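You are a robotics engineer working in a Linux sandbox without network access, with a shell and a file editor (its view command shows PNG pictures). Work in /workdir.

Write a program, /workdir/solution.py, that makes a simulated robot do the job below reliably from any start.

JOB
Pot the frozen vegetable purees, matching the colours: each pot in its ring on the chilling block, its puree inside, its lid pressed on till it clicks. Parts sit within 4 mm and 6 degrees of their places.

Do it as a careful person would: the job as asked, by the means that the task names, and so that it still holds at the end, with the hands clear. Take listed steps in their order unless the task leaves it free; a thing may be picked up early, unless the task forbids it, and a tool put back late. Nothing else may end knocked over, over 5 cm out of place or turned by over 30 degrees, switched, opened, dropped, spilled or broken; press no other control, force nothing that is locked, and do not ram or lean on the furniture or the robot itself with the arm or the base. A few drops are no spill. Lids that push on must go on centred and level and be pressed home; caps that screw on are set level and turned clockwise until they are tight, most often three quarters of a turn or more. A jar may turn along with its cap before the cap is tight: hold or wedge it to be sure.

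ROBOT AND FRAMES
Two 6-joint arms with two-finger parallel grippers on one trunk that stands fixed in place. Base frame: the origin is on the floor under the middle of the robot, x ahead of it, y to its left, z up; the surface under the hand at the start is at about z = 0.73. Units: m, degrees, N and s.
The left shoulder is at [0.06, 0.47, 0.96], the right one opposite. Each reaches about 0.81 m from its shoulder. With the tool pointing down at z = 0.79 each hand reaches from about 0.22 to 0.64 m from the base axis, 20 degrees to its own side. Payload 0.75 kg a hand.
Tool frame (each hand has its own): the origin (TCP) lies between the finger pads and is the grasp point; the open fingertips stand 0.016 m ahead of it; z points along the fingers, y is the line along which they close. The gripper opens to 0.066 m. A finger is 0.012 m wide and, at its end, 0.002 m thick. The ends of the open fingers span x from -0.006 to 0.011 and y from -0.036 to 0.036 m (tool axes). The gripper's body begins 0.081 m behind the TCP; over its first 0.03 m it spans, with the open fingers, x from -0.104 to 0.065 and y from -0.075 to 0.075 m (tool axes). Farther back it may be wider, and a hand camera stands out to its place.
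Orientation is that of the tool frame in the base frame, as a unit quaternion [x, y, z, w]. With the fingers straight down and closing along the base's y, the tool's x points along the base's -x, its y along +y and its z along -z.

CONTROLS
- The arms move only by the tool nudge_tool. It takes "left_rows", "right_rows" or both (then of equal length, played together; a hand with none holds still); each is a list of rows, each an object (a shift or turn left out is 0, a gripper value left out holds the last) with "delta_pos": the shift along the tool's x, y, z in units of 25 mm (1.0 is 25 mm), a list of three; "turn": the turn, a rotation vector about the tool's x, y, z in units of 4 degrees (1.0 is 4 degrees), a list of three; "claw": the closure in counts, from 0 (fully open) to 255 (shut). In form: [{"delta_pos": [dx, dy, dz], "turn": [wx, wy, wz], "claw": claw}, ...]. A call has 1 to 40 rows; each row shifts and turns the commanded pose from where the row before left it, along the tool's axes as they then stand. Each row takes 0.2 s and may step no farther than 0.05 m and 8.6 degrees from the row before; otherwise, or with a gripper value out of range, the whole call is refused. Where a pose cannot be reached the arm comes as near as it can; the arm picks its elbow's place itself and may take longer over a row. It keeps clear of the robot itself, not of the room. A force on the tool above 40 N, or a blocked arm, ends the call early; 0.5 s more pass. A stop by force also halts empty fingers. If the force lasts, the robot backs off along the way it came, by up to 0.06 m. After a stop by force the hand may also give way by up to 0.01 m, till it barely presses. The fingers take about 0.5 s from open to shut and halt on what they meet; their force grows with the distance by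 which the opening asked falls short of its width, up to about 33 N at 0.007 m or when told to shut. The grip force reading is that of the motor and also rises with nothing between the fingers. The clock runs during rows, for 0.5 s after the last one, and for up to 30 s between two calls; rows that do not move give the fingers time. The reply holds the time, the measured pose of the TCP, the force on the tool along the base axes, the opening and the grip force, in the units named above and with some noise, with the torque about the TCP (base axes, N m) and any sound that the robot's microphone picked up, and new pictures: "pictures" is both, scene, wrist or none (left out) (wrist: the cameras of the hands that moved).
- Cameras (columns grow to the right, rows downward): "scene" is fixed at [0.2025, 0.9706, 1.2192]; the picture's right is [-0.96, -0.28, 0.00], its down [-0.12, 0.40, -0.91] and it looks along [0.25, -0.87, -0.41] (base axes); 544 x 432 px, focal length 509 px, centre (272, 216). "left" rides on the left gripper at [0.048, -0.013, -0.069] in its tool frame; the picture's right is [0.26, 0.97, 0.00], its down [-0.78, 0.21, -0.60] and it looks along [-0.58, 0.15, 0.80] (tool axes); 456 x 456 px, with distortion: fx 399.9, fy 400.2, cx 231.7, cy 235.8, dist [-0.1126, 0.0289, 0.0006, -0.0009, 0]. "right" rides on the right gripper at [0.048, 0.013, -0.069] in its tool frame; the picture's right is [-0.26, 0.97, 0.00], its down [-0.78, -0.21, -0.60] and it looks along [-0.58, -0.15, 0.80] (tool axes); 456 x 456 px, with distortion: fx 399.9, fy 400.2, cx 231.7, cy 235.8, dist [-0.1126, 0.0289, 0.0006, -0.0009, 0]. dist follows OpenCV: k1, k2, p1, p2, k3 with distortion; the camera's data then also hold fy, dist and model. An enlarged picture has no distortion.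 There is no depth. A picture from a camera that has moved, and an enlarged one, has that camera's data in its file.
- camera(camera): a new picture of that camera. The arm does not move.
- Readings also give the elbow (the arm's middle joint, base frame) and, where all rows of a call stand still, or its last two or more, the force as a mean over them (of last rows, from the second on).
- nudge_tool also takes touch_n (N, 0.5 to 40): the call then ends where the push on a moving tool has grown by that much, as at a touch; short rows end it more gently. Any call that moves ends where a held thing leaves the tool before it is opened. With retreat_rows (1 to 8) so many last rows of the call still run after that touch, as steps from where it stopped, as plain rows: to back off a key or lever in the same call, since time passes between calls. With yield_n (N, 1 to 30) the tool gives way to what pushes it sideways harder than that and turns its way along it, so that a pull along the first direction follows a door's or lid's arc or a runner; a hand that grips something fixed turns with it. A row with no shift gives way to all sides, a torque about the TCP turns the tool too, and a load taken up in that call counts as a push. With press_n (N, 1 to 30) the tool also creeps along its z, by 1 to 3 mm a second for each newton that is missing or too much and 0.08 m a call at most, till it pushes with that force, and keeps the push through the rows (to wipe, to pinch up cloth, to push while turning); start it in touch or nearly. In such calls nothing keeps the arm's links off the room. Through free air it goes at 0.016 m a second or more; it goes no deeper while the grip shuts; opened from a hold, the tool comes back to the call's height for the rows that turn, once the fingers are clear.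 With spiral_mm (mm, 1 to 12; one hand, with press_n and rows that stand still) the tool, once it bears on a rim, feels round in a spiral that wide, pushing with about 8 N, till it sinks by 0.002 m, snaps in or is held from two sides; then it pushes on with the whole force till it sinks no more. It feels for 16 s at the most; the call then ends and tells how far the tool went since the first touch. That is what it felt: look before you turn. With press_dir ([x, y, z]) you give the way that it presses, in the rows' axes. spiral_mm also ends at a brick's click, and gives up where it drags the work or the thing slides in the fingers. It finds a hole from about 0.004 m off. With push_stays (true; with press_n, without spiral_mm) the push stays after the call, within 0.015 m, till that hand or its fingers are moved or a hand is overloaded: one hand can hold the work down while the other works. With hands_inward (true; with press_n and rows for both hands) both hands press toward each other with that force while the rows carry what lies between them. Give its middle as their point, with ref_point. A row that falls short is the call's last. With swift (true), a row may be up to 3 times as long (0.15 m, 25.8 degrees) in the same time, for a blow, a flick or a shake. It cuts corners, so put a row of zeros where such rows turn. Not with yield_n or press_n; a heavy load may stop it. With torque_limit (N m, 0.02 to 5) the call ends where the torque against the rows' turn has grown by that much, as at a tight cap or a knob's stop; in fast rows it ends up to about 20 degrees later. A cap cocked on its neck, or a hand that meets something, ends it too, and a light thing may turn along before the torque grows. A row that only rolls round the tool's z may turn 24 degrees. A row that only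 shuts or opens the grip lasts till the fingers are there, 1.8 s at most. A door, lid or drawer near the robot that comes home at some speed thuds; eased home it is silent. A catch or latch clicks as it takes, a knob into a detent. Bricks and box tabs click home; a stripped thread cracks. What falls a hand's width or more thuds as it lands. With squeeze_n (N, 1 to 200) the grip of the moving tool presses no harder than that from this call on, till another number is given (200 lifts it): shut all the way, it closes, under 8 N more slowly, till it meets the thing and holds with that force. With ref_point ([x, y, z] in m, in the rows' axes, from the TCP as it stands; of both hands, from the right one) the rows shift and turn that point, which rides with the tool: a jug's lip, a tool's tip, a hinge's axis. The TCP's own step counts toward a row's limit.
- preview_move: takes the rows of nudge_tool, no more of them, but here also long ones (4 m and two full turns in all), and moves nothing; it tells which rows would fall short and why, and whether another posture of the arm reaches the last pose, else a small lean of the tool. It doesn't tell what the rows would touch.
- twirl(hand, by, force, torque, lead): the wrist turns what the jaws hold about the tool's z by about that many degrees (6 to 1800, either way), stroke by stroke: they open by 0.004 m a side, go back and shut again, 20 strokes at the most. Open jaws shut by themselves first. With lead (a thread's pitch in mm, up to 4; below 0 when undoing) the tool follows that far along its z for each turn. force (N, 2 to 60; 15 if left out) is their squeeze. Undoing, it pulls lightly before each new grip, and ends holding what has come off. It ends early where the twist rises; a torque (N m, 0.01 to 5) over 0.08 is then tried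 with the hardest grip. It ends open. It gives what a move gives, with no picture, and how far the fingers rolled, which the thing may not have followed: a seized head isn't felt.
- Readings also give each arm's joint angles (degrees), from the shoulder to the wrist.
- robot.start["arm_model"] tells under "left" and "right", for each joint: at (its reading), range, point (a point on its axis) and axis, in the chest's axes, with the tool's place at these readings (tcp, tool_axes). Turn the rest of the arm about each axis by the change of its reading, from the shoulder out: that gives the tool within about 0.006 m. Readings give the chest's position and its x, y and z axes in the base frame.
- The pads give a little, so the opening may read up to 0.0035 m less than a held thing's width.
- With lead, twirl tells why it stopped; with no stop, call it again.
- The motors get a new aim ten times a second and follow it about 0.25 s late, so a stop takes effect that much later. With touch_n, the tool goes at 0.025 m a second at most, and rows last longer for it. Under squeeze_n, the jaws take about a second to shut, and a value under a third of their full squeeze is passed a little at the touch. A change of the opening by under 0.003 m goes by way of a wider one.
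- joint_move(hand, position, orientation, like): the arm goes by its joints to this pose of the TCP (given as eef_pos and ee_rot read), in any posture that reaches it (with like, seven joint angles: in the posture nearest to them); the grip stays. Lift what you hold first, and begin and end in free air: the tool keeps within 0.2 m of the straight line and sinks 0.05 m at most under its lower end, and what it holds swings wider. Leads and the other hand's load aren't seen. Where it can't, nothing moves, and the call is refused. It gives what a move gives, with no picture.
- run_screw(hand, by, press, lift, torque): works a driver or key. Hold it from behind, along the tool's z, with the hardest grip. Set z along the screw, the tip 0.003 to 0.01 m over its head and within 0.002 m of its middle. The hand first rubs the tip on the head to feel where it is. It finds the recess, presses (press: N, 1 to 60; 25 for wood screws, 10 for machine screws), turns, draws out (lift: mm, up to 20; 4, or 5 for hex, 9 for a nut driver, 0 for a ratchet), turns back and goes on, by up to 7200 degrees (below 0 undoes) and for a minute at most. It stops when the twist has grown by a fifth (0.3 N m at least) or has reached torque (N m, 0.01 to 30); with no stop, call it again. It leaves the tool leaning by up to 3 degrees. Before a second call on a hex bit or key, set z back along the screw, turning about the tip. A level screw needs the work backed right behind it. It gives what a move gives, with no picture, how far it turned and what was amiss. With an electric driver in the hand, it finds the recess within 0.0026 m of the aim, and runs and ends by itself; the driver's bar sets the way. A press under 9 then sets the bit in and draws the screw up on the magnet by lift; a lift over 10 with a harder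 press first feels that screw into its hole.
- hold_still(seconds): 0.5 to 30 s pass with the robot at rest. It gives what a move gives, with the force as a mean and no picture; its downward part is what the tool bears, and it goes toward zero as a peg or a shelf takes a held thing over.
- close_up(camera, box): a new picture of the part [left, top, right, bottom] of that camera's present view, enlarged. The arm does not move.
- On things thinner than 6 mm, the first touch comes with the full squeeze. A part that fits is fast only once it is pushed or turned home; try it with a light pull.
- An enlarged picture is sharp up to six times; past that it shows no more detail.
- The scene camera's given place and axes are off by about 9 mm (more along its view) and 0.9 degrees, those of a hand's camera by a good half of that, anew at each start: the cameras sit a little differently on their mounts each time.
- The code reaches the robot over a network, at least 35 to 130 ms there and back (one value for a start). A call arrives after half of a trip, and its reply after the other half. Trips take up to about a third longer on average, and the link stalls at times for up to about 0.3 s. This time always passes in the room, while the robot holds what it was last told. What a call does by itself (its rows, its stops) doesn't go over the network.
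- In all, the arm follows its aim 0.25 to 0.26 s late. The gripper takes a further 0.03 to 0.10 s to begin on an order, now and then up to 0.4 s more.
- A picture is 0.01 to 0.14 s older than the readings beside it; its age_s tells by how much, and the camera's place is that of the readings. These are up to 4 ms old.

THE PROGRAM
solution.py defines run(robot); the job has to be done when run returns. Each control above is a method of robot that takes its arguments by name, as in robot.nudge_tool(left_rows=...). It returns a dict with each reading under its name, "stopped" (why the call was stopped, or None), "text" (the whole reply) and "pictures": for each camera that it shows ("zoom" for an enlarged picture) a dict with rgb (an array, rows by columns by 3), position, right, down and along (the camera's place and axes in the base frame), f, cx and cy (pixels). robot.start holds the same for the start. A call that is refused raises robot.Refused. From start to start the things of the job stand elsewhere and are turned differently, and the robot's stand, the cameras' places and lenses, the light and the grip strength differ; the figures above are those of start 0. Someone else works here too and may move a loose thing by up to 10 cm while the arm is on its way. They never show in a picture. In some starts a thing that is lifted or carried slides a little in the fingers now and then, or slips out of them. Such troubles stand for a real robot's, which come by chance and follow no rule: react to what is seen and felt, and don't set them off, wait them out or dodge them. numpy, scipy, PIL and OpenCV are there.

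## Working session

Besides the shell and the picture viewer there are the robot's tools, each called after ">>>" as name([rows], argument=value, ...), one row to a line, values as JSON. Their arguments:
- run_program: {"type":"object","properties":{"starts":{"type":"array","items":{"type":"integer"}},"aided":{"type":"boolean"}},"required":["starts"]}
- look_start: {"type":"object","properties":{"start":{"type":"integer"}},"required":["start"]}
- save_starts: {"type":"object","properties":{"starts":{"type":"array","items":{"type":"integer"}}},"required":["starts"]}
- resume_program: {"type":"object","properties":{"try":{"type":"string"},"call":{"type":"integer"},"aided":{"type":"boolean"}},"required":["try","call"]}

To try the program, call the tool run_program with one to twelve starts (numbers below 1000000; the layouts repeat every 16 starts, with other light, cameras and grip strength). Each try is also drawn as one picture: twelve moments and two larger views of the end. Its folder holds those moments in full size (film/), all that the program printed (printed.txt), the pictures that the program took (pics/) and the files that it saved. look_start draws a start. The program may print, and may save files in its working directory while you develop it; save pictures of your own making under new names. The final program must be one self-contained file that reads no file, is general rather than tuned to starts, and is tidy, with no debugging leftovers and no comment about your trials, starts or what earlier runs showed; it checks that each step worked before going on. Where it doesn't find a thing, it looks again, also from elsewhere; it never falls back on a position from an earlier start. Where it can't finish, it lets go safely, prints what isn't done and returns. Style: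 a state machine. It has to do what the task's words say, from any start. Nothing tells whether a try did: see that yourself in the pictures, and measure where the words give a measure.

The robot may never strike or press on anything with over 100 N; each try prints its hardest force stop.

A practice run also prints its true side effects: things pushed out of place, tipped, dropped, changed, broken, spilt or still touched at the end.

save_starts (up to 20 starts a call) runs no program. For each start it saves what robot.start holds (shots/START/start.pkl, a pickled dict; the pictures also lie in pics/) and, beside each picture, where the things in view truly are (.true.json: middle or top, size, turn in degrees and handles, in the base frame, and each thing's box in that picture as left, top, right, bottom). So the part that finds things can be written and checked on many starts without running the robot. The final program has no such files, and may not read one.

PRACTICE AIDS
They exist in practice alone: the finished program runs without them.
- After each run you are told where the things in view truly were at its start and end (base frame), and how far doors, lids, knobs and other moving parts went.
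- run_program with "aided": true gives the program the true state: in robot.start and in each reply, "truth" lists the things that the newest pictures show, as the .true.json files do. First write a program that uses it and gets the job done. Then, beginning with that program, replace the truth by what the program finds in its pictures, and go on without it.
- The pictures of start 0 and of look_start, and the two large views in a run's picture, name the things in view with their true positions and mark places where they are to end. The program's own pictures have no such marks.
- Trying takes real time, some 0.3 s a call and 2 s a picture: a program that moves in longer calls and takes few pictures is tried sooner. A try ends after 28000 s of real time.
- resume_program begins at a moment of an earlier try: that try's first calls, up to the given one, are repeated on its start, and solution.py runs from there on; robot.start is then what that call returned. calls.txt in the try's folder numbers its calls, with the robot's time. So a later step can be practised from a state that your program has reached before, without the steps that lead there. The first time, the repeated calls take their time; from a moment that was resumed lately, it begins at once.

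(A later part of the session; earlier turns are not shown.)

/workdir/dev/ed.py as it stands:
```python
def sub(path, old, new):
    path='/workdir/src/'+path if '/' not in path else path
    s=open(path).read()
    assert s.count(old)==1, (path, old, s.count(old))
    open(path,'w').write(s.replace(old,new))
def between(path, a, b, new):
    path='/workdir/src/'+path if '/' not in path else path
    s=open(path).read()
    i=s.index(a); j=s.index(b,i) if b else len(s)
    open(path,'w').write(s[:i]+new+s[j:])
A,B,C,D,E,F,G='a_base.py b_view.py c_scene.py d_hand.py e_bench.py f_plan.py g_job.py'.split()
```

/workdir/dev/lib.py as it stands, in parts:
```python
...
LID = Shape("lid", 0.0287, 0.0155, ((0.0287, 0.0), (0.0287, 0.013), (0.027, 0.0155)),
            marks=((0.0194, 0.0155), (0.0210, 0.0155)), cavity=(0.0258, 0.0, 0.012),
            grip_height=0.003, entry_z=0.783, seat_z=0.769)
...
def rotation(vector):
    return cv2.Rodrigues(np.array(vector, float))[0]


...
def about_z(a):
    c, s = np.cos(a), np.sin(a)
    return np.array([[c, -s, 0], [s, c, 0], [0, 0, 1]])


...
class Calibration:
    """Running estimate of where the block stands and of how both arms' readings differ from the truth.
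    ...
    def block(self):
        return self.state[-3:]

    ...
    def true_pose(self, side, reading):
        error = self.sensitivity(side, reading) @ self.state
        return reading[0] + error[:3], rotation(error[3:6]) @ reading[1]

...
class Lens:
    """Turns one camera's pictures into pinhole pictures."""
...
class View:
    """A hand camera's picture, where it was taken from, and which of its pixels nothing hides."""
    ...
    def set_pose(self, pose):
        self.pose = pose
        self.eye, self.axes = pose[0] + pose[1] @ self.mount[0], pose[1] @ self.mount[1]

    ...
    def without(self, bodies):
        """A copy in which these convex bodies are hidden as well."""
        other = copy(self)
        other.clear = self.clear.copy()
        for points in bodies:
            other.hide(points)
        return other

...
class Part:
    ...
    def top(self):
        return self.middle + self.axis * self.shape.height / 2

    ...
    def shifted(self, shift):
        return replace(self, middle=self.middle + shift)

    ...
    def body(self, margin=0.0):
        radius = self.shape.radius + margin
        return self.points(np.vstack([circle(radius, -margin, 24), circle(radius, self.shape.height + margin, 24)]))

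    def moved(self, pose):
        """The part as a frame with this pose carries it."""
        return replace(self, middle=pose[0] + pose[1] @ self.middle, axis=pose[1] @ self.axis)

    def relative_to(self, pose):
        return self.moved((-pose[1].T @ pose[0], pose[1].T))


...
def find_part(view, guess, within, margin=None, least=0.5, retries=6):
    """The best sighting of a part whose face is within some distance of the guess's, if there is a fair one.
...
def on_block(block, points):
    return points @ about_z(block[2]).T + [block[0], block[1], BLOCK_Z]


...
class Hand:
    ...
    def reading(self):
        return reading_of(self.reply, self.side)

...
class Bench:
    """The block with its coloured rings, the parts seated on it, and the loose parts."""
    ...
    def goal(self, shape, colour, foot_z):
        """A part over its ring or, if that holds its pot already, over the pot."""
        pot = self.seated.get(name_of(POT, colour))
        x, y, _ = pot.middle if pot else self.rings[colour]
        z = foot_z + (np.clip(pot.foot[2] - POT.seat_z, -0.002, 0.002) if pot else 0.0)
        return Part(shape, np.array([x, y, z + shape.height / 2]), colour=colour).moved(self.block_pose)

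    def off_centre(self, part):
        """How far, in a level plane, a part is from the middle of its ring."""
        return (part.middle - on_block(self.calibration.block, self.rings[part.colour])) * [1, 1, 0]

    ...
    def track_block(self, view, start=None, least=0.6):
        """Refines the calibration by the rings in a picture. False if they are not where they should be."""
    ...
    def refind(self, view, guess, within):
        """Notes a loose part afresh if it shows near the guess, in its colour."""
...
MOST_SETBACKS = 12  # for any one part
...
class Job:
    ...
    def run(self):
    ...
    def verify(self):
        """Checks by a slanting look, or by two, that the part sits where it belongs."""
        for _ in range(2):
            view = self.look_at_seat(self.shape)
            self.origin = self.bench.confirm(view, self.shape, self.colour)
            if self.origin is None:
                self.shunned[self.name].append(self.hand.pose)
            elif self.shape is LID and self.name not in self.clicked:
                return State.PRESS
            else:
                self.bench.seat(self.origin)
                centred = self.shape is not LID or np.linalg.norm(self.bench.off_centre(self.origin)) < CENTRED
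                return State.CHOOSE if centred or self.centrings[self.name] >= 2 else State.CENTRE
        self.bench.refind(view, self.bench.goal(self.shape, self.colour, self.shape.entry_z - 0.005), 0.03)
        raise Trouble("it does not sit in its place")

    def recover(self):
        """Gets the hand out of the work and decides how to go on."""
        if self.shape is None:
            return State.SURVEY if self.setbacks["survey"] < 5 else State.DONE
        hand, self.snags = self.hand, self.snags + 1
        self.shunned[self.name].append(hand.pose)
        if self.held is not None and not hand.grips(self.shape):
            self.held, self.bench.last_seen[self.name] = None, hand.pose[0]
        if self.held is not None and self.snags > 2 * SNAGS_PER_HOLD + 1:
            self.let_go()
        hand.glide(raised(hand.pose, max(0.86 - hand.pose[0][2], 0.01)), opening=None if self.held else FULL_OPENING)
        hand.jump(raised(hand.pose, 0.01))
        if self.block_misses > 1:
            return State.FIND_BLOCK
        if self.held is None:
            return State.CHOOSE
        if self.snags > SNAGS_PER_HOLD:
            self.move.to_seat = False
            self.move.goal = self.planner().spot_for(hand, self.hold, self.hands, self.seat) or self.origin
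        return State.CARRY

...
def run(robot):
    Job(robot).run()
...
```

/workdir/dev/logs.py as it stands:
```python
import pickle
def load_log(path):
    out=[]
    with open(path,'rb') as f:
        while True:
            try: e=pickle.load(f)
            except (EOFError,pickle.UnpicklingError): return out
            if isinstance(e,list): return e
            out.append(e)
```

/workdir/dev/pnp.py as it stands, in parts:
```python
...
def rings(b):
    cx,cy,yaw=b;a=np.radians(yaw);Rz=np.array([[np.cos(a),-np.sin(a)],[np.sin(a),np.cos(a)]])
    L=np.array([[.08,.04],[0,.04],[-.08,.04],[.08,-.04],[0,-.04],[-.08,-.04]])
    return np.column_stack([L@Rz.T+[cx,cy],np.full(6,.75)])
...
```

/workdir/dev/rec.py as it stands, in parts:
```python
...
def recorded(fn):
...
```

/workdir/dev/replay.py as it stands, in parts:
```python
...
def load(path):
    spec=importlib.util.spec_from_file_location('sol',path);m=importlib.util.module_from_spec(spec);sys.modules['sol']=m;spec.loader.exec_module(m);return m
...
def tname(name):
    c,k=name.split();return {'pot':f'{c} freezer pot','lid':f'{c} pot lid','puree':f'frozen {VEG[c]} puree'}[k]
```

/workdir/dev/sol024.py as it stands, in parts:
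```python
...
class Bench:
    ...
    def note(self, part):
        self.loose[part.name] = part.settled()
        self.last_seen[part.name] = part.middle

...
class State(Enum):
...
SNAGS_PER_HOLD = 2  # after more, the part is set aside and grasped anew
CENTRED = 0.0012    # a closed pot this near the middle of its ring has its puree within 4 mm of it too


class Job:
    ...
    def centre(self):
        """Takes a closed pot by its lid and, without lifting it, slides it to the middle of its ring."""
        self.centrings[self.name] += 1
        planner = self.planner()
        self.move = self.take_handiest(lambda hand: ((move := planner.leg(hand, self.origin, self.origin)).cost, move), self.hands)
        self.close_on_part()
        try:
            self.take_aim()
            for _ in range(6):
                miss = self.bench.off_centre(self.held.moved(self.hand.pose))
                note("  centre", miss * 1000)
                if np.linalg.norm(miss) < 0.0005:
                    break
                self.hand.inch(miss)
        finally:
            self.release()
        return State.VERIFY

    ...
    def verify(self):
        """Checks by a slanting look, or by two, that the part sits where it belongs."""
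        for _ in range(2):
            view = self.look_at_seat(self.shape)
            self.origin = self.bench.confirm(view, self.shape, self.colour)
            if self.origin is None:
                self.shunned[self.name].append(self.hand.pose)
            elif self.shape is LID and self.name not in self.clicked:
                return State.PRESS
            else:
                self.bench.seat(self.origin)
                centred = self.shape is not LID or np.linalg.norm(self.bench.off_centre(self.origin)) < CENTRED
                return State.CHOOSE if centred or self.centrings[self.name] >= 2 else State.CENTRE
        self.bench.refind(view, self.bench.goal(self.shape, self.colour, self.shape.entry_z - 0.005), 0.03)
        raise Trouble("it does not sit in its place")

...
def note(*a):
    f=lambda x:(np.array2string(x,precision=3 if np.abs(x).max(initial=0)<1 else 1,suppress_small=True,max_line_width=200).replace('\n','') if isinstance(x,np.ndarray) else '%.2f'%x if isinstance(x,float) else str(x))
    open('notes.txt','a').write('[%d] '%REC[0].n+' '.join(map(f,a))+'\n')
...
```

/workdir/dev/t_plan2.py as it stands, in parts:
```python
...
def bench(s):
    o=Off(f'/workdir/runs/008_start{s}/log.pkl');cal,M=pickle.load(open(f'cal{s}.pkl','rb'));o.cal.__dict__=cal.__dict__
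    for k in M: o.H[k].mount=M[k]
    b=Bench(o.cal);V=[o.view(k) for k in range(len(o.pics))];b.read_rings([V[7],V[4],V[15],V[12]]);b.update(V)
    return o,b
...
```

```bash
cd /workdir/dev && cat > b_lid.py <<'EOF'
"""b_lid.py : offsets of closed lids from their rings by several methods, against the truth"""
from replay import *
import lib as m,glob
from dataclasses import replace
S={s.name:s for s in m.SHAPES};P=lambda p:m.Part(S[p[0]],*p[1:])
rows=[]
def closed(view,lid):
    ray=lid.top-view.eye;return lid.shifted(ray*(m.CLOSED_Z-lid.top[2])/ray[2])
for f in sorted(glob.glob('/workdir/views/lid_*.pkl')):
  for d in pickle.load(open(f,'rb')):
    T=d['truth'];c=d['colour']
    if tname(c+' lid') not in T or 'chilling block' not in T: continue
    cal=m.Calibration();cal.state,cal.spread=d['cal'];b=m.Bench(cal);b.rings=d['rings']
    b.seated={k:P(p) for k,p in d['seated'].items()};b.loose={k:P(p) for k,p in d['loose'].items()}
    view=m.View(d['pic']['rgb'],m.Lens(d['pic']),d['mount'],d['side'],d['reading'],d['pose'],d['opening'])
    held=d['held'] and m.Part(m.LID,*d['held'],c)
    hide=held.moved(view.pose) if held else b.goal(m.LID,c,m.LID.seat_z)
    fits=[];old=m.fit_block
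    m.fit_block=lambda *a:(fits.append(old(*a)),fits[-1])[1]
    b.track_block(view.without([hide.body(.002)]));m.fit_block=old;fit=fits[-1]
    view.set_pose(cal.true_pose(view.side,view.reading))
    if held: lid=held.moved(view.pose)
    else:
        s=m.find_part(view,b.goal(m.LID,c,m.LID.seat_z),.008,margin=8)
        if not s: continue
        lid=s.part
    raw=b.off_centre(lid)[:2];fixed=b.off_centre(closed(view,lid))[:2]
    rel=lid.relative_to(view.pose);v=fit.values
    view.set_pose((view.reading[0]+v[:3],m.rotation(v[3:6])@view.reading[1]))
    own=(closed(view,rel.moved(view.pose)).middle-m.on_block(v[6:],b.rings[c]))[:2]
    tr=(np.array(T[tname(c+' lid')]['centre'])-T['chilling block']['centre']-m.about_z(cal.block[2])@b.rings[c])[:2]
    ray=lid.top-view.eye
    rows.append((d['run'],d['i'],c,bool(held),*(np.r_[raw,fixed,own,tr]*1000),(lid.top[2]-m.CLOSED_Z)*1000,T[tname(c+' lid')]['centre'][2],T[tname(c+' lid')]['tilt'],fit.seen['rings'],*(ray[:2]/-ray[2])))
pickle.dump(rows,open('/workdir/views/lidrows.pkl','wb'))
EOF
python3 b_lid.py; cat > b_lid2.py <<'EOF'
import pickle,numpy as np
np.set_printoptions(precision=2,suppress=True,linewidth=200)
rows=pickle.load(open('/workdir/views/lidrows.pkl','rb'));A=np.array([r[3:] for r in rows],float)
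for h in (0,1):
    s=A[:,0]==h;print('held' if h else 'free',s.sum(),'dz',A[s,9].mean().round(2),A[s,9].std().round(2),'z',np.unique(A[s,10],return_counts=True),'tilt',np.unique(A[s,11],return_counts=True),'seen',np.percentile(A[s,12],[10,50,90]))
    for k,n in enumerate(('raw','fixed','own')):
        e=A[s,1+2*k:3+2*k]-A[s,7:9];print('  ',n,e.mean(0),e.std(0),np.percentile(np.linalg.norm(e,axis=1),[50,90,100]))
EOF
python3 b_lid2.py
```

```text
free 71 dz 0.85 1.58 z (array([0.78, 0.78]), array([67,  4])) tilt (array([0.]), array([71])) seen [0.13 0.15 0.23]
   raw [-0.15  0.27] [0.58 0.92] [1.02 1.6  2.31]
   fixed [-0.19  0.21] [0.53 0.57] [0.78 1.18 1.72]
   own [-0.18  0.19] [0.52 0.54] [0.71 1.19 1.64]
held 14 dz 1.04 0.83 z (array([0.78, 0.78]), array([12,  2])) tilt (array([0.]), array([14])) seen [0.04 0.05 0.08]
   raw [-0.18  0.07] [0.42 0.53] [0.58 0.98 1.5 ]
   fixed [-0.31  0.1 ] [0.41 0.52] [0.58 0.93 1.55]
   own [-0.33  0.13] [0.38 0.51] [0.62 0.98 1.42]
```

```bash
cd /workdir/dev && python3 - <<'EOF'
from ed import *
sub(G,"CENTRED = 0.0012    # a closed pot this near the middle of its ring has its puree within 4 mm of it too\n",
"""# A puree has 2.9 mm of play in its pot, so the pot must stand near the middle of its ring. How near will do, by round:
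CENTRED = (0.0007, 0.0007, 0.0008, 0.0009, 0.0011, 0.0013, 0.004)
""")
sub(G,"""                centred = self.shape is not LID or np.linalg.norm(self.bench.off_centre(self.origin)) < CENTRED
                return State.CHOOSE if centred or self.centrings[self.name] >= 2 else State.CENTRE
""","""                off_centre = np.linalg.norm(self.bench.off_centre(self.origin))
                return State.CENTRE if self.shape is LID and off_centre > CENTRED[self.centrings[self.name]] else State.CHOOSE
""")
sub(G,"""            for _ in range(6):
                miss = self.bench.off_centre(self.held.moved(self.hand.pose))
                note("  centre", miss * 1000)
                if np.linalg.norm(miss) < 0.0005:""","""            for step in range(12):
                miss = self.bench.off_centre(self.held.moved(self.hand.pose))
                note("  centre", miss * 1000)
                if np.linalg.norm(miss) < 0.0003 + 0.00003 * step:""")
EOF
grep -n "centrings" ../src/*.py
```

```text
../src/g_job.py:57:        self.centrings = Counter()
../src/g_job.py:367:        self.centrings[self.name] += 1
../src/g_job.py:411:                return State.CENTRE if self.shape is LID and off_centre > CENTRED[self.centrings[self.name]] else State.CHOOSE
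```

```bash
cd /workdir/dev && python3 - <<'EOF'
from ed import *
sub(G,"""        self.bench.refind(view, self.bench.goal(self.shape, self.colour, self.shape.entry_z - 0.005), 0.03)
""","""        if self.name not in self.clicked:
            self.bench.refind(view, self.bench.goal(self.shape, self.colour, self.shape.entry_z - 0.005), 0.03)
""")
sub(G,"""        if self.held is None:
            return State.CHOOSE
        if self.snags""","""        if self.held is None:
            is_closed = self.name in self.bench.seated and self.setbacks[self.name] < MOST_SETBACKS
            return State.VERIFY if is_closed else State.CHOOSE
        if self.snags""")
EOF
cat > strip.py <<'EOF'
"""strip.py in out : the source without its note(...) statements"""
import ast,sys
src=open(sys.argv[1]).read();lines=src.split('\n');drop=set()
for n in ast.walk(ast.parse(src)):
    for body in (getattr(n,k,None) for k in('body','orelse','finalbody')):
        if isinstance(body,list):
            notes=[s for s in body if isinstance(s,ast.Expr) and isinstance(s.value,ast.Call) and isinstance(s.value.func,ast.Name) and s.value.func.id=='note']
            assert len(notes)<len(body) or not body,('only notes in a block',body[0].lineno)
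            for s in notes: drop|=set(range(s.lineno-1,s.end_lineno))
out='\n'.join(l for i,l in enumerate(lines) if i not in drop);open(sys.argv[2],'w').write(out)
t=ast.parse(out)
for f in ast.walk(t):
    if isinstance(f,ast.FunctionDef):
        N=[n for n in ast.walk(f) if isinstance(n,ast.Name)]
        un={n.id for n in N if isinstance(n.ctx,ast.Store)}-{n.id for n in N if isinstance(n.ctx,ast.Load)}-{'_'}
        if un: print('unused locals',f.name,un)
assert not any(isinstance(n,ast.Name) and n.id=='note' for n in ast.walk(t))
EOF
cat > ../build.sh <<'EOF'
#!/bin/bash
# build.sh            -> final file;  build.sh dev [extra.py] -> with recording (and another run())
cd /workdir; cat src/[a-z]_*.py > dev/lib.py
python3 dev/strip.py dev/lib.py dev/final.py || exit 1
cp dev/lib.py solution.py; echo "def note(*a): pass" >> dev/lib.py
if [ "$1" = dev ]; then
  [ -n "$2" ] && cat "$2" >> solution.py
  cat dev/rec.py | sed 1d >> solution.py; echo "run = recorded(run)" >> solution.py
else
  cp dev/final.py solution.py
fi
python3 -m py_compile solution.py
EOF
cd .. && ./build.sh dev && python3 dev/check.py dev/final.py && wc -l dev/final.py && awk 'length>130' dev/final.py | wc -l
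```

```text
undefined set()
unused ['survey', 'choose', 'search', 'approach', 'grasp', 'carry', 'aim', 'insert', 'hook', 'press', 'set_aside', 'verify', 'recover', 'inspect']
unknown attrs {'Refused', 'camera', 'nudge_tool', 'joint_move'}
1894 dev/final.py
3
```

>>> run_program(starts=[76,77,78,79,80,81,82,83,84,85,86,87], aided=true)

```text
start 76: the program ran to its end; ended at 1440 s after 873 calls; force stops 0; side effects: none; picture: runs/025_start76/film.png
truly, at the start (base frame, m): chilling block middle [0.546, 0.018, 0.74], turned -94.0 degrees; orange freezer pot middle [0.391, 0.215, 0.761], turned -19.0 degrees; frozen carrot puree middle [0.462, -0.338, 0.754], turned 96.0 degrees; green freezer pot middle [0.632, 0.301, 0.761], turned 7.0 degrees; frozen pea puree middle [0.432, -0.178, 0.754], turned 7.0 degrees; red freezer pot middle [0.403, 0.029, 0.752], turned 119.0 degrees; frozen tomato puree middle [0.325, 0.068, 0.745], turned -57.0 degrees; yellow freezer pot middle [0.526, 0.325, 0.761], turned 170.0 degrees; frozen pumpkin puree middle [0.444, 0.316, 0.754], turned 60.0 degrees; white freezer pot middle [0.422, 0.511, 0.752], turned 85.0 degrees; frozen potato puree middle [0.594, -0.393, 0.754], turned 90.0 degrees; purple freezer pot middle [0.75, 0.44, 0.752], turned -36.0 degrees; frozen beetroot puree middle [0.314, 0.47, 0.745], turned -114.0 degrees; orange pot lid middle [0.728, -0.291, 0.738], turned 96.0 degrees; green pot lid middle [0.488, -0.463, 0.743], turned -157.0 degrees; red pot lid middle [0.528, -0.175, 0.747], turned -107.0 degrees
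truly, at the end (base frame, m): chilling block middle [0.546, 0.018, 0.74], turned -94.0 degrees; orange freezer pot middle [0.594, 0.097, 0.758], turned 7.0 degrees; green freezer pot middle [0.587, 0.015, 0.758], turned 8.0 degrees; red freezer pot middle [0.582, -0.067, 0.758], turned 97.0 degrees; yellow freezer pot middle [0.51, 0.103, 0.758], turned 163.0 degrees; white freezer pot middle [0.505, 0.021, 0.758], turned 49.0 degrees; purple freezer pot middle [0.498, -0.061, 0.758], turned -83.0 degrees; orange pot lid middle [0.594, 0.097, 0.776], turned -116.0 degrees; green pot lid middle [0.587, 0.015, 0.776], turned 8.0 degrees; red pot lid middle [0.582, -0.067, 0.776], turned -102.0 degrees; yellow pot lid middle [0.51, 0.103, 0.776], turned 133.0 degrees; white pot lid middle [0.505, 0.021, 0.776], turned -8.0 degrees; purple pot lid middle [0.498, -0.061, 0.776], turned -17.0 degrees; pepper shaker middle [0.3, 0.75, 0.774], turned -110.0 degrees; salt shaker middle [0.29, 0.83, 0.774], turned -80.0 degrees; beech board middle [0.53, 0.305, 0.734], turned -90.0 degrees
[873] !!! All six pots are filled and their lids have clicked. | real 1718 s, cpu 95 s, calls 873

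start 77: the program ran to its end; ended at 1360 s after 763 calls; force stops 0; side effects: none; picture: runs/025_start77/film.png
truly, at the start (base frame, m): chilling block middle [0.46, -0.024, 0.74], turned 11.0 degrees; orange freezer pot middle [0.355, 0.235, 0.752], turned 132.0 degrees; frozen carrot puree middle [0.495, -0.537, 0.745], turned 2.0 degrees; green freezer pot middle [0.524, 0.147, 0.757], turned 122.0 degrees; frozen pea puree middle [0.647, -0.386, 0.754], turned 2.0 degrees; red freezer pot middle [0.386, 0.318, 0.761], turned -94.0 degrees; frozen tomato puree middle [0.617, 0.173, 0.754], turned -157.0 degrees; yellow freezer pot middle [0.687, 0.34, 0.757], turned 172.0 degrees; frozen pumpkin puree middle [0.537, 0.458, 0.75], turned 97.0 degrees; white freezer pot middle [0.539, 0.277, 0.761], turned -101.0 degrees; frozen potato puree middle [0.536, -0.21, 0.754], turned 105.0 degrees; purple freezer pot middle [0.382, 0.145, 0.757], turned 14.0 degrees; frozen beetroot puree middle [0.393, 0.439, 0.754], turned -10.0 degrees; orange pot lid middle [0.603, -0.528, 0.738], turned 171.0 degrees; green pot lid middle [0.54, -0.296, 0.747], turned 157.0 degrees; red pot lid middle [0.29, -0.196, 0.738], turned 163.0 degrees
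truly, at the end (base frame, m): chilling block middle [0.46, -0.024, 0.74], turned 11.0 degrees; orange freezer pot middle [0.372, 0.001, 0.758], turned 98.0 degrees; frozen carrot puree middle [0.375, 0.001, 0.755], turned 96.0 degrees; green freezer pot middle [0.452, 0.017, 0.758], turned 128.0 degrees; frozen pea puree middle [0.453, 0.017, 0.755], turned 51.0 degrees; red freezer pot middle [0.533, 0.033, 0.758], turned -80.0 degrees; frozen tomato puree middle [0.534, 0.031, 0.755], turned -169.0 degrees; yellow freezer pot middle [0.388, -0.081, 0.758], turned 134.0 degrees; frozen pumpkin puree middle [0.389, -0.079, 0.755], turned 13.0 degrees; white freezer pot middle [0.469, -0.066, 0.758], turned -115.0 degrees; frozen potato puree middle [0.492, -0.193, 0.758], turned 69.0 degrees; purple freezer pot middle [0.548, -0.05, 0.758], turned -3.0 degrees; orange pot lid middle [0.372, 0.001, 0.776], turned -128.0 degrees; green pot lid middle [0.452, 0.017, 0.776], turned -163.0 degrees; red pot lid middle [0.533, 0.033, 0.776], turned 109.0 degrees; yellow pot lid middle [0.388, -0.081, 0.776], turned 129.0 degrees
[763] !!! Not done: white puree, white lid | real 1609 s, cpu 120 s, calls 763

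start 78: the program ran to its end; ended at 1164 s after 701 calls; force stops 0; side effects: none; picture: runs/025_start78/film.png
truly, at the start (base frame, m): chilling block middle [0.535, 0.005, 0.74], turned -92.0 degrees; orange freezer pot middle [0.452, 0.284, 0.761], turned -135.0 degrees; frozen carrot puree middle [0.407, -0.471, 0.745], turned 44.0 degrees; green freezer pot middle [0.604, 0.508, 0.752], turned -123.0 degrees; frozen pea puree middle [0.504, -0.405, 0.754], turned 101.0 degrees; red freezer pot middle [0.371, 0.192, 0.757], turned -83.0 degrees; frozen tomato puree middle [0.53, 0.185, 0.754], turned 83.0 degrees; yellow freezer pot middle [0.277, 0.284, 0.752], turned 93.0 degrees; frozen pumpkin puree middle [0.683, 0.299, 0.75], turned 12.0 degrees; white freezer pot middle [0.514, 0.459, 0.758], turned 75.0 degrees; frozen potato puree middle [0.551, -0.575, 0.745], turned -10.0 degrees; purple freezer pot middle [0.777, 0.346, 0.752], turned -107.0 degrees; frozen beetroot puree middle [0.394, 0.05, 0.745], turned -74.0 degrees; orange pot lid middle [0.56, -0.281, 0.747], turned -70.0 degrees; green pot lid middle [0.361, -0.319, 0.738], turned 89.0 degrees; red pot lid middle [0.299, -0.153, 0.738], turned -146.0 degrees
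truly, at the end (base frame, m): chilling block middle [0.535, 0.005, 0.74], turned -92.0 degrees; orange freezer pot middle [0.579, 0.086, 0.758], turned -122.0 degrees; green freezer pot middle [0.577, 0.003, 0.758], turned -114.0 degrees; red freezer pot middle [0.575, -0.078, 0.758], turned -147.0 degrees; yellow freezer pot middle [0.496, 0.088, 0.758], turned 128.0 degrees; frozen pumpkin puree middle [0.497, 0.09, 0.755], turned -78.0 degrees; white freezer pot middle [0.493, 0.006, 0.758], turned 11.0 degrees; frozen potato puree middle [0.494, 0.004, 0.755], turned 71.0 degrees; purple freezer pot middle [0.49, -0.076, 0.758], turned -133.0 degrees; frozen beetroot puree middle [0.489, -0.075, 0.755], turned -97.0 degrees; orange pot lid middle [0.579, 0.086, 0.776], turned -9.0 degrees; green pot lid middle [0.577, 0.003, 0.776], turned -18.0 degrees; red pot lid middle [0.575, -0.078, 0.776], turned 168.0 degrees; yellow pot lid middle [0.496, 0.088, 0.776], turned 90.0 degrees; white pot lid middle [0.493, 0.006, 0.776], turned -10.0 degrees; purple pot lid middle [0.49, -0.076, 0.776], turned 109.0 degrees
[701] !!! All six pots are filled and their lids have clicked. | real 1415 s, cpu 93 s, calls 701

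start 79: the program ran to its end; ended at 1037 s after 643 calls; force stops 0; side effects: none; picture: runs/025_start79/film.png
truly, at the start (base frame, m): chilling block middle [0.393, -0.019, 0.74], turned 176.0 degrees; orange freezer pot middle [0.377, 0.436, 0.758], turned 99.0 degrees; frozen carrot puree middle [0.348, -0.182, 0.75], turned -124.0 degrees; green freezer pot middle [0.561, 0.423, 0.761], turned -162.0 degrees; frozen pea puree middle [0.336, -0.347, 0.745], turned -155.0 degrees; red freezer pot middle [0.705, 0.481, 0.752], turned -163.0 degrees; frozen tomato puree middle [0.767, 0.407, 0.745], turned 59.0 degrees; yellow freezer pot middle [0.46, 0.425, 0.761], turned 4.0 degrees; frozen pumpkin puree middle [0.45, 0.148, 0.75], turned 127.0 degrees; white freezer pot middle [0.36, 0.204, 0.752], turned -160.0 degrees; frozen potato puree middle [0.7, -0.412, 0.745], turned -168.0 degrees; purple freezer pot middle [0.737, 0.308, 0.752], turned -20.0 degrees; frozen beetroot puree middle [0.527, 0.349, 0.754], turned -78.0 degrees; orange pot lid middle [0.317, -0.258, 0.738], turned -79.0 degrees; green pot lid middle [0.444, -0.379, 0.747], turned 90.0 degrees; red pot lid middle [0.773, -0.378, 0.738], turned 178.0 degrees
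truly, at the end (base frame, m): chilling block middle [0.393, -0.019, 0.74], turned 176.0 degrees; orange freezer pot middle [0.472, -0.067, 0.758], turned 163.0 degrees; frozen carrot puree middle [0.473, -0.069, 0.755], turned 165.0 degrees; green freezer pot middle [0.39, -0.061, 0.758], turned 166.0 degrees; frozen pea puree middle [0.39, -0.062, 0.755], turned -139.0 degrees; red freezer pot middle [0.308, -0.055, 0.758], turned 129.0 degrees; yellow freezer pot middle [0.477, 0.016, 0.758], turned -29.0 degrees; frozen pumpkin puree middle [0.476, 0.017, 0.755], turned 125.0 degrees; white freezer pot middle [0.396, 0.022, 0.758], turned 175.0 degrees; frozen potato puree middle [0.398, 0.024, 0.755], turned -126.0 degrees; purple freezer pot middle [0.314, 0.029, 0.758], turned -161.0 degrees; orange pot lid middle [0.472, -0.067, 0.776], turned -84.0 degrees; green pot lid middle [0.39, -0.061, 0.776], turned 130.0 degrees; red pot lid middle [0.308, -0.055, 0.776], turned -53.0 degrees; yellow pot lid middle [0.477, 0.016, 0.776], turned -92.0 degrees; white pot lid middle [0.396, 0.022, 0.776], turned 38.0 degrees
[643] !!! All six pots are filled and their lids have clicked. | real 1229 s, cpu 83 s, calls 643

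start 80: the program ran to its end; ended at 1221 s after 725 calls; force stops 0; side effects: none; picture: runs/025_start80/film.png
truly, at the start (base frame, m): chilling block middle [0.53, 0.0, 0.74], turned -90.0 degrees; orange freezer pot middle [0.632, 0.284, 0.761], turned 42.0 degrees; frozen carrot puree middle [0.399, 0.077, 0.745], turned 176.0 degrees; green freezer pot middle [0.754, 0.276, 0.752], turned 87.0 degrees; frozen pea puree middle [0.595, -0.341, 0.754], turned 99.0 degrees; red freezer pot middle [0.599, 0.197, 0.761], turned -46.0 degrees; frozen tomato puree middle [0.418, 0.227, 0.754], turned 103.0 degrees; yellow freezer pot middle [0.565, 0.383, 0.761], turned -5.0 degrees; frozen pumpkin puree middle [0.493, 0.484, 0.745], turned -127.0 degrees; white freezer pot middle [0.682, 0.457, 0.757], turned -99.0 degrees; frozen potato puree middle [0.503, -0.422, 0.754], turned 104.0 degrees; purple freezer pot middle [0.374, 0.324, 0.757], turned 33.0 degrees; frozen beetroot puree middle [0.323, 0.006, 0.745], turned -178.0 degrees; orange pot lid middle [0.669, -0.468, 0.742], turned 18.0 degrees; green pot lid middle [0.398, -0.15, 0.743], turned 175.0 degrees; red pot lid middle [0.537, -0.179, 0.747], turned -24.0 degrees
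truly, at the end (base frame, m): chilling block middle [0.53, 0.0, 0.74], turned -90.0 degrees; orange freezer pot middle [0.572, 0.082, 0.758], turned 55.0 degrees; green freezer pot middle [0.572, 0.0, 0.758], turned 64.0 degrees; red freezer pot middle [0.572, -0.082, 0.758], turned -94.0 degrees; yellow freezer pot middle [0.488, 0.082, 0.758], turned -39.0 degrees; frozen pumpkin puree middle [0.489, 0.083, 0.755], turned -165.0 degrees; white freezer pot middle [0.487, 0.0, 0.758], turned -145.0 degrees; frozen potato puree middle [0.489, 0.002, 0.755], turned 138.0 degrees; purple freezer pot middle [0.489, -0.082, 0.758], turned 135.0 degrees; frozen beetroot puree middle [0.488, -0.081, 0.755], turned 163.0 degrees; orange pot lid middle [0.572, 0.082, 0.776], turned 33.0 degrees; green pot lid middle [0.572, 0.0, 0.776], turned 120.0 degrees; red pot lid middle [0.572, -0.082, 0.776], turned -24.0 degrees; yellow pot lid middle [0.488, 0.082, 0.776], turned -24.0 degrees; white pot lid middle [0.487, 0.0, 0.776], turned -137.0 degrees; purple pot lid middle [0.488, -0.082, 0.776], turned -112.0 degrees
[725] !!! All six pots are filled and their lids have clicked. | real 1425 s, cpu 101 s, calls 725

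start 81: the program ran to its end; ended at 1527 s after 875 calls; force stops 0; side effects: none; picture: runs/025_start81/film.png
truly, at the start (base frame, m): chilling block middle [0.53, 0.0, 0.74], turned -90.0 degrees; orange freezer pot middle [0.515, 0.498, 0.752], turned 25.0 degrees; frozen carrot puree middle [0.376, 0.006, 0.745], turned -96.0 degrees; green freezer pot middle [0.761, 0.351, 0.752], turned 53.0 degrees; frozen pea puree middle [0.374, -0.255, 0.75], turned -127.0 degrees; red freezer pot middle [0.539, 0.169, 0.761], turned -91.0 degrees; frozen tomato puree middle [0.369, 0.079, 0.745], turned -176.0 degrees; yellow freezer pot middle [0.649, 0.514, 0.752], turned 42.0 degrees; frozen pumpkin puree middle [0.621, 0.299, 0.754], turned -36.0 degrees; white freezer pot middle [0.53, 0.335, 0.761], turned -13.0 degrees; frozen potato puree middle [0.446, -0.35, 0.754], turned 52.0 degrees; purple freezer pot middle [0.438, 0.313, 0.761], turned -109.0 degrees; frozen beetroot puree middle [0.724, 0.258, 0.745], turned -23.0 degrees; orange pot lid middle [0.527, -0.429, 0.747], turned -25.0 degrees; green pot lid middle [0.718, -0.527, 0.738], turned 48.0 degrees; red pot lid middle [0.695, -0.278, 0.743], turned -8.0 degrees
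truly, at the end (base frame, m): chilling block middle [0.53, 0.0, 0.74], turned -90.0 degrees; orange freezer pot middle [0.572, 0.082, 0.758], turned 0.0 degrees; green freezer pot middle [0.573, 0.0, 0.758], turned 12.0 degrees; red freezer pot middle [0.572, -0.082, 0.758], turned 131.0 degrees; yellow freezer pot middle [0.488, 0.081, 0.758], turned -9.0 degrees; white freezer pot middle [0.488, 0.0, 0.758], turned -45.0 degrees; purple freezer pot middle [0.488, -0.082, 0.758], turned -104.0 degrees; orange pot lid middle [0.57, 0.088, 0.783], turned 72.0 degrees; green pot lid middle [0.573, 0.0, 0.776], turned 111.0 degrees; red pot lid middle [0.572, -0.082, 0.776], turned -17.0 degrees; yellow pot lid middle [0.489, 0.082, 0.777], turned -116.0 degrees; white pot lid middle [0.488, 0.0, 0.777], turned 166.0 degrees; purple pot lid middle [0.488, -0.082, 0.776], turned -106.0 degrees; pepper shaker middle [0.3, 0.75, 0.774], turned -110.0 degrees; beech board middle [0.53, -0.305, 0.734], turned -90.0 degrees; beech board middle [0.53, 0.305, 0.734], turned -90.0 degrees
[875] !!! Not done: orange lid | real 1679 s, cpu 113 s, calls 875

start 82: the program ran to its end; ended at 1373 s after 789 calls; force stops 0; side effects: none; picture: runs/025_start82/film.png
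truly, at the start (base frame, m): chilling block middle [0.554, 0.015, 0.74], turned -88.0 degrees; orange freezer pot middle [0.246, 0.306, 0.752], turned -13.0 degrees; frozen carrot puree middle [0.402, 0.035, 0.745], turned 12.0 degrees; green freezer pot middle [0.624, 0.52, 0.752], turned -95.0 degrees; frozen pea puree middle [0.338, -0.462, 0.745], turned 58.0 degrees; red freezer pot middle [0.514, 0.274, 0.761], turned 104.0 degrees; frozen tomato puree middle [0.637, 0.239, 0.754], turned 87.0 degrees; yellow freezer pot middle [0.639, 0.314, 0.761], turned 79.0 degrees; frozen pumpkin puree middle [0.519, 0.483, 0.745], turned 123.0 degrees; white freezer pot middle [0.748, 0.347, 0.752], turned -129.0 degrees; frozen potato puree middle [0.334, 0.021, 0.745], turned 21.0 degrees; purple freezer pot middle [0.368, 0.214, 0.756], turned -124.0 degrees; frozen beetroot puree middle [0.434, 0.414, 0.754], turned 97.0 degrees; orange pot lid middle [0.632, -0.557, 0.738], turned 91.0 degrees; green pot lid middle [0.399, -0.152, 0.743], turned 44.0 degrees; red pot lid middle [0.653, -0.405, 0.747], turned -114.0 degrees
truly, at the end (base frame, m): chilling block middle [0.555, 0.015, 0.74], turned -88.0 degrees; orange freezer pot middle [0.594, 0.098, 0.758], turned 87.0 degrees; green freezer pot middle [0.597, 0.016, 0.758], turned -117.0 degrees; red freezer pot middle [0.353, 0.17, 0.755], turned -20.0 degrees; frozen tomato puree middle [0.637, 0.239, 0.754], turned 87.0 degrees; yellow freezer pot middle [0.51, 0.095, 0.758], turned 54.0 degrees; white freezer pot middle [0.513, 0.014, 0.758], turned -169.0 degrees; purple freezer pot middle [0.515, -0.068, 0.758], turned -51.0 degrees; orange pot lid middle [0.594, 0.098, 0.776], turned 126.0 degrees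; green pot lid middle [0.597, 0.016, 0.776], turned 73.0 degrees; red pot lid middle [0.653, -0.405, 0.747], turned -114.0 degrees; yellow pot lid middle [0.51, 0.095, 0.776], turned 96.0 degrees; white pot lid middle [0.513, 0.014, 0.776], turned -40.0 degrees; purple pot lid middle [0.515, -0.068, 0.776], turned -138.0 degrees; beech board middle [0.53, 0.305, 0.734], turned -90.0 degrees; beech board middle [0.53, -0.305, 0.734], turned -90.0 degrees
[789] !!! Not done: red pot, red puree, red lid | real 1563 s, cpu 127 s, calls 789

start 83: the program ran to its end; ended at 1306 s after 739 calls; force stops 0; side effects: none; picture: runs/025_start83/film.png
truly, at the start (base frame, m): chilling block middle [0.524, 0.006, 0.74], turned -81.0 degrees; orange freezer pot middle [0.547, 0.463, 0.757], turned 108.0 degrees; frozen carrot puree middle [0.367, -0.166, 0.745], turned -80.0 degrees; green freezer pot middle [0.339, 0.248, 0.752], turned 126.0 degrees; frozen pea puree middle [0.458, -0.511, 0.745], turned 18.0 degrees; red freezer pot middle [0.298, 0.029, 0.752], turned -12.0 degrees; frozen tomato puree middle [0.561, 0.208, 0.754], turned 115.0 degrees; yellow freezer pot middle [0.738, 0.304, 0.752], turned -150.0 degrees; frozen pumpkin puree middle [0.375, 0.404, 0.75], turned -3.0 degrees; white freezer pot middle [0.78, 0.427, 0.752], turned 108.0 degrees; frozen potato puree middle [0.374, -0.047, 0.745], turned -56.0 degrees; purple freezer pot middle [0.489, 0.237, 0.761], turned -66.0 degrees; frozen beetroot puree middle [0.325, 0.121, 0.745], turned 138.0 degrees; orange pot lid middle [0.643, -0.515, 0.738], turned 45.0 degrees; green pot lid middle [0.613, -0.389, 0.747], turned -163.0 degrees; red pot lid middle [0.332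, -0.282, 0.738], turned -112.0 degrees
truly, at the end (base frame, m): chilling block middle [0.525, 0.006, 0.74], turned -81.0 degrees; orange freezer pot middle [0.553, 0.094, 0.758], turned 49.0 degrees; green freezer pot middle [0.566, 0.014, 0.758], turned -149.0 degrees; red freezer pot middle [0.579, -0.068, 0.758], turned -48.0 degrees; yellow freezer pot middle [0.47, 0.081, 0.758], turned 150.0 degrees; frozen pumpkin puree middle [0.468, 0.083, 0.755], turned 48.0 degrees; white freezer pot middle [0.484, 0.0, 0.758], turned 96.0 degrees; frozen potato puree middle [0.484, -0.001, 0.755], turned -46.0 degrees; orange pot lid middle [0.553, 0.094, 0.776], turned 133.0 degrees; green pot lid middle [0.566, 0.014, 0.776], turned -144.0 degrees; yellow pot lid middle [0.47, 0.081, 0.776], turned 87.0 degrees; white pot lid middle [0.484, 0.0, 0.777], turned -122.0 degrees; purple pot lid middle [0.496, -0.081, 0.776], turned -149.0 degrees; beech board middle [0.53, -0.305, 0.734], turned -90.0 degrees; beech board middle [0.53, 0.305, 0.734], turned -90.0 degrees
[739] !!! All six pots are filled and their lids have clicked. | real 1478 s, cpu 91 s, calls 739

start 84: the program ran to its end; ended at 1502 s after 894 calls; force stops 0; side effects: none; picture: runs/025_start84/film.png
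truly, at the start (base frame, m): chilling block middle [0.546, -0.009, 0.74], turned -96.0 degrees; orange freezer pot middle [0.713, 0.427, 0.752], turned -134.0 degrees; frozen carrot puree middle [0.44, -0.246, 0.754], turned 107.0 degrees; green freezer pot middle [0.608, 0.334, 0.761], turned -23.0 degrees; frozen pea puree middle [0.362, -0.128, 0.745], turned -83.0 degrees; red freezer pot middle [0.301, 0.38, 0.752], turned 88.0 degrees; frozen tomato puree middle [0.566, 0.515, 0.745], turned 140.0 degrees; yellow freezer pot middle [0.474, 0.254, 0.761], turned 76.0 degrees; frozen pumpkin puree middle [0.491, 0.334, 0.754], turned 70.0 degrees; white freezer pot middle [0.352, 0.298, 0.757], turned -39.0 degrees; frozen potato puree middle [0.408, -0.489, 0.745], turned -62.0 degrees; purple freezer pot middle [0.453, 0.419, 0.761], turned 79.0 degrees; frozen beetroot puree middle [0.37, -0.012, 0.745], turned -87.0 degrees; orange pot lid middle [0.621, -0.515, 0.738], turned 81.0 degrees; green pot lid middle [0.337, -0.252, 0.738], turned 45.0 degrees; red pot lid middle [0.621, -0.248, 0.747], turned -61.0 degrees
truly, at the end (base frame, m): chilling block middle [0.547, -0.009, 0.74], turned -96.0 degrees; orange freezer pot middle [0.597, 0.069, 0.758], turned -162.0 degrees; green freezer pot middle [0.588, -0.014, 0.758], turned -19.0 degrees; red freezer pot middle [0.579, -0.095, 0.758], turned 34.0 degrees; yellow freezer pot middle [0.513, 0.078, 0.758], turned 76.0 degrees; white freezer pot middle [0.505, -0.004, 0.758], turned 52.0 degrees; purple freezer pot middle [0.496, -0.087, 0.758], turned 88.0 degrees; orange pot lid middle [0.597, 0.069, 0.776], turned -161.0 degrees; green pot lid middle [0.588, -0.014, 0.776], turned -70.0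 degrees; red pot lid middle [0.579, -0.095, 0.776], turned -46.0 degrees; yellow pot lid middle [0.513, 0.078, 0.776], turned -65.0 degrees; white pot lid middle [0.505, -0.004, 0.776], turned -173.0 degrees; purple pot lid middle [0.496, -0.087, 0.776], turned -146.0 degrees; beech board middle [0.514, 0.31, 0.734], turned -93.0 degrees; beech board middle [0.53, -0.305, 0.734], turned -90.0 degrees
[894] !!! All six pots are filled and their lids have clicked. | real 1707 s, cpu 111 s, calls 894

start 85: the program ran to its end; ended at 1361 s after 791 calls; force stops 0; side effects: none; picture: runs/025_start85/film.png
truly, at the start (base frame, m): chilling block middle [0.553, 0.009, 0.74], turned -97.0 degrees; orange freezer pot middle [0.587, 0.296, 0.761], turned 10.0 degrees; frozen carrot puree middle [0.4, 0.099, 0.745], turned -123.0 degrees; green freezer pot middle [0.759, 0.282, 0.752], turned -37.0 degrees; frozen pea puree middle [0.375, -0.203, 0.75], turned 2.0 degrees; red freezer pot middle [0.425, 0.492, 0.752], turned -103.0 degrees; frozen tomato puree middle [0.618, 0.504, 0.745], turned 22.0 degrees; yellow freezer pot middle [0.479, 0.215, 0.761], turned 49.0 degrees; frozen pumpkin puree middle [0.299, 0.361, 0.745], turned -3.0 degrees; white freezer pot middle [0.73, 0.382, 0.752], turned -46.0 degrees; frozen potato puree middle [0.557, -0.169, 0.754], turned -132.0 degrees; purple freezer pot middle [0.288, 0.172, 0.752], turned 18.0 degrees; frozen beetroot puree middle [0.33, -0.007, 0.745], turned -109.0 degrees; orange pot lid middle [0.544, -0.392, 0.747], turned -126.0 degrees; green pot lid middle [0.543, -0.5, 0.738], turned -58.0 degrees; red pot lid middle [0.376, -0.112, 0.738], turned -104.0 degrees
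truly, at the end (base frame, m): chilling block middle [0.553, 0.009, 0.74], turned -97.0 degrees; orange freezer pot middle [0.606, 0.085, 0.758], turned -7.0 degrees; green freezer pot middle [0.595, 0.004, 0.758], turned -59.0 degrees; red freezer pot middle [0.584, -0.079, 0.758], turned 174.0 degrees; yellow freezer pot middle [0.522, 0.096, 0.758], turned 43.0 degrees; white freezer pot middle [0.512, 0.014, 0.758], turned -83.0 degrees; purple freezer pot middle [0.501, -0.067, 0.758], turned -4.0 degrees; orange pot lid middle [0.606, 0.085, 0.776], turned -48.0 degrees; green pot lid middle [0.595, 0.004, 0.776], turned -23.0 degrees; red pot lid middle [0.584, -0.078, 0.777], turned -134.0 degrees; yellow pot lid middle [0.522, 0.096, 0.776], turned -47.0 degrees; white pot lid middle [0.512, 0.014, 0.776], turned 136.0 degrees; purple pot lid middle [0.501, -0.067, 0.776], turned -176.0 degrees; beech board middle [0.53, -0.305, 0.734], turned -90.0 degrees; beech board middle [0.53, 0.305, 0.734], turned -90.0 degrees
[791] !!! All six pots are filled and their lids have clicked. | real 1527 s, cpu 95 s, calls 791

start 86: the program ran to its end; ended at 1103 s after 637 calls; force stops 0; side effects: none; picture: runs/025_start86/film.png
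truly, at the start (base frame, m): chilling block middle [0.48, -0.002, 0.74], turned 0.0 degrees; orange freezer pot middle [0.323, 0.17, 0.752], turned 26.0 degrees; frozen carrot puree middle [0.368, -0.507, 0.745], turned -98.0 degrees; green freezer pot middle [0.759, 0.411, 0.752], turned 87.0 degrees; frozen pea puree middle [0.352, -0.391, 0.745], turned -21.0 degrees; red freezer pot middle [0.449, 0.431, 0.761], turned 102.0 degrees; frozen tomato puree middle [0.603, 0.414, 0.754], turned -85.0 degrees; yellow freezer pot middle [0.522, 0.31, 0.761], turned 12.0 degrees; frozen pumpkin puree middle [0.296, 0.254, 0.745], turned 44.0 degrees; white freezer pot middle [0.541, 0.436, 0.761], turned -173.0 degrees; frozen potato puree middle [0.45, -0.274, 0.754], turned 75.0 degrees; purple freezer pot middle [0.689, 0.32, 0.757], turned -2.0 degrees; frozen beetroot puree middle [0.317, 0.326, 0.745], turned -85.0 degrees; orange pot lid middle [0.728, -0.463, 0.738], turned -70.0 degrees; green pot lid middle [0.558, -0.506, 0.738], turned -25.0 degrees; red pot lid middle [0.473, -0.151, 0.744], turned 160.0 degrees
truly, at the end (base frame, m): chilling block middle [0.48, -0.002, 0.74], turned 0.0 degrees; orange freezer pot middle [0.398, 0.039, 0.758], turned 34.0 degrees; frozen carrot puree middle [0.396, 0.04, 0.755], turned -158.0 degrees; green freezer pot middle [0.479, 0.04, 0.758], turned 29.0 degrees; frozen pea puree middle [0.478, 0.038, 0.755], turned -94.0 degrees; red freezer pot middle [0.561, 0.04, 0.758], turned 89.0 degrees; yellow freezer pot middle [0.398, -0.045, 0.758], turned -25.0 degrees; frozen pumpkin puree middle [0.396, -0.047, 0.755], turned 56.0 degrees; white freezer pot middle [0.48, -0.044, 0.758], turned 166.0 degrees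; frozen potato puree middle [0.481, -0.042, 0.755], turned 62.0 degrees; purple freezer pot middle [0.562, -0.043, 0.758], turned -77.0 degrees; orange pot lid middle [0.398, 0.039, 0.776], turned 9.0 degrees; green pot lid middle [0.479, 0.04, 0.776], turned 50.0 degrees; red pot lid middle [0.561, 0.04, 0.776], turned 125.0 degrees; yellow pot lid middle [0.398, -0.045, 0.776], turned -2.0 degrees; white pot lid middle [0.48, -0.044, 0.776], turned -43.0 degrees
[637] !!! All six pots are filled and their lids have clicked. | real 1282 s, cpu 83 s, calls 637

start 87: the program ran to its end; ended at 1187 s after 698 calls; force stops 0; side effects: none; picture: runs/025_start87/film.png
truly, at the start (base frame, m): chilling block middle [0.507, 0.008, 0.74], turned -94.0 degrees; orange freezer pot middle [0.516, 0.366, 0.761], turned -61.0 degrees; frozen carrot puree middle [0.507, -0.336, 0.754], turned 63.0 degrees; green freezer pot middle [0.56, 0.472, 0.756], turned -167.0 degrees; frozen pea puree middle [0.466, -0.417, 0.754], turned 85.0 degrees; red freezer pot middle [0.329, 0.134, 0.752], turned 107.0 degrees; frozen tomato puree middle [0.76, 0.372, 0.745], turned 179.0 degrees; yellow freezer pot middle [0.668, 0.468, 0.757], turned -104.0 degrees; frozen pumpkin puree middle [0.43, 0.348, 0.754], turned -59.0 degrees; white freezer pot middle [0.371, 0.427, 0.758], turned 47.0 degrees; frozen potato puree middle [0.277, -0.278, 0.745], turned -82.0 degrees; purple freezer pot middle [0.719, 0.28, 0.752], turned 42.0 degrees; frozen beetroot puree middle [0.472, 0.203, 0.754], turned -153.0 degrees; orange pot lid middle [0.766, -0.364, 0.738], turned 152.0 degrees; green pot lid middle [0.36, -0.197, 0.738], turned -150.0 degrees; red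 pot lid middle [0.615, -0.394, 0.747], turned -163.0 degrees
truly, at the end (base frame, m): chilling block middle [0.507, 0.008, 0.74], turned -94.0 degrees; orange freezer pot middle [0.555, 0.086, 0.758], turned -75.0 degrees; green freezer pot middle [0.549, 0.005, 0.758], turned 142.0 degrees; red freezer pot middle [0.544, -0.076, 0.758], turned 83.0 degrees; yellow freezer pot middle [0.472, 0.092, 0.758], turned -153.0 degrees; frozen pumpkin puree middle [0.472, 0.091, 0.755], turned -66.0 degrees; white freezer pot middle [0.466, 0.011, 0.758], turned 80.0 degrees; frozen potato puree middle [0.467, 0.009, 0.755], turned -118.0 degrees; purple freezer pot middle [0.46, -0.071, 0.758], turned 4.0 degrees; orange pot lid middle [0.555, 0.086, 0.776], turned -59.0 degrees; green pot lid middle [0.549, 0.005, 0.776], turned 120.0 degrees; red pot lid middle [0.544, -0.076, 0.776], turned -110.0 degrees; yellow pot lid middle [0.472, 0.092, 0.777], turned -58.0 degrees; white pot lid middle [0.466, 0.011, 0.776], turned -150.0 degrees; purple pot lid middle [0.46, -0.071, 0.776], turned 44.0 degrees; beech board middle [0.53, -0.305, 0.734], turned -90.0 degrees
[698] !!! All six pots are filled and their lids have clicked. | real 1367 s, cpu 91 s, calls 698
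```

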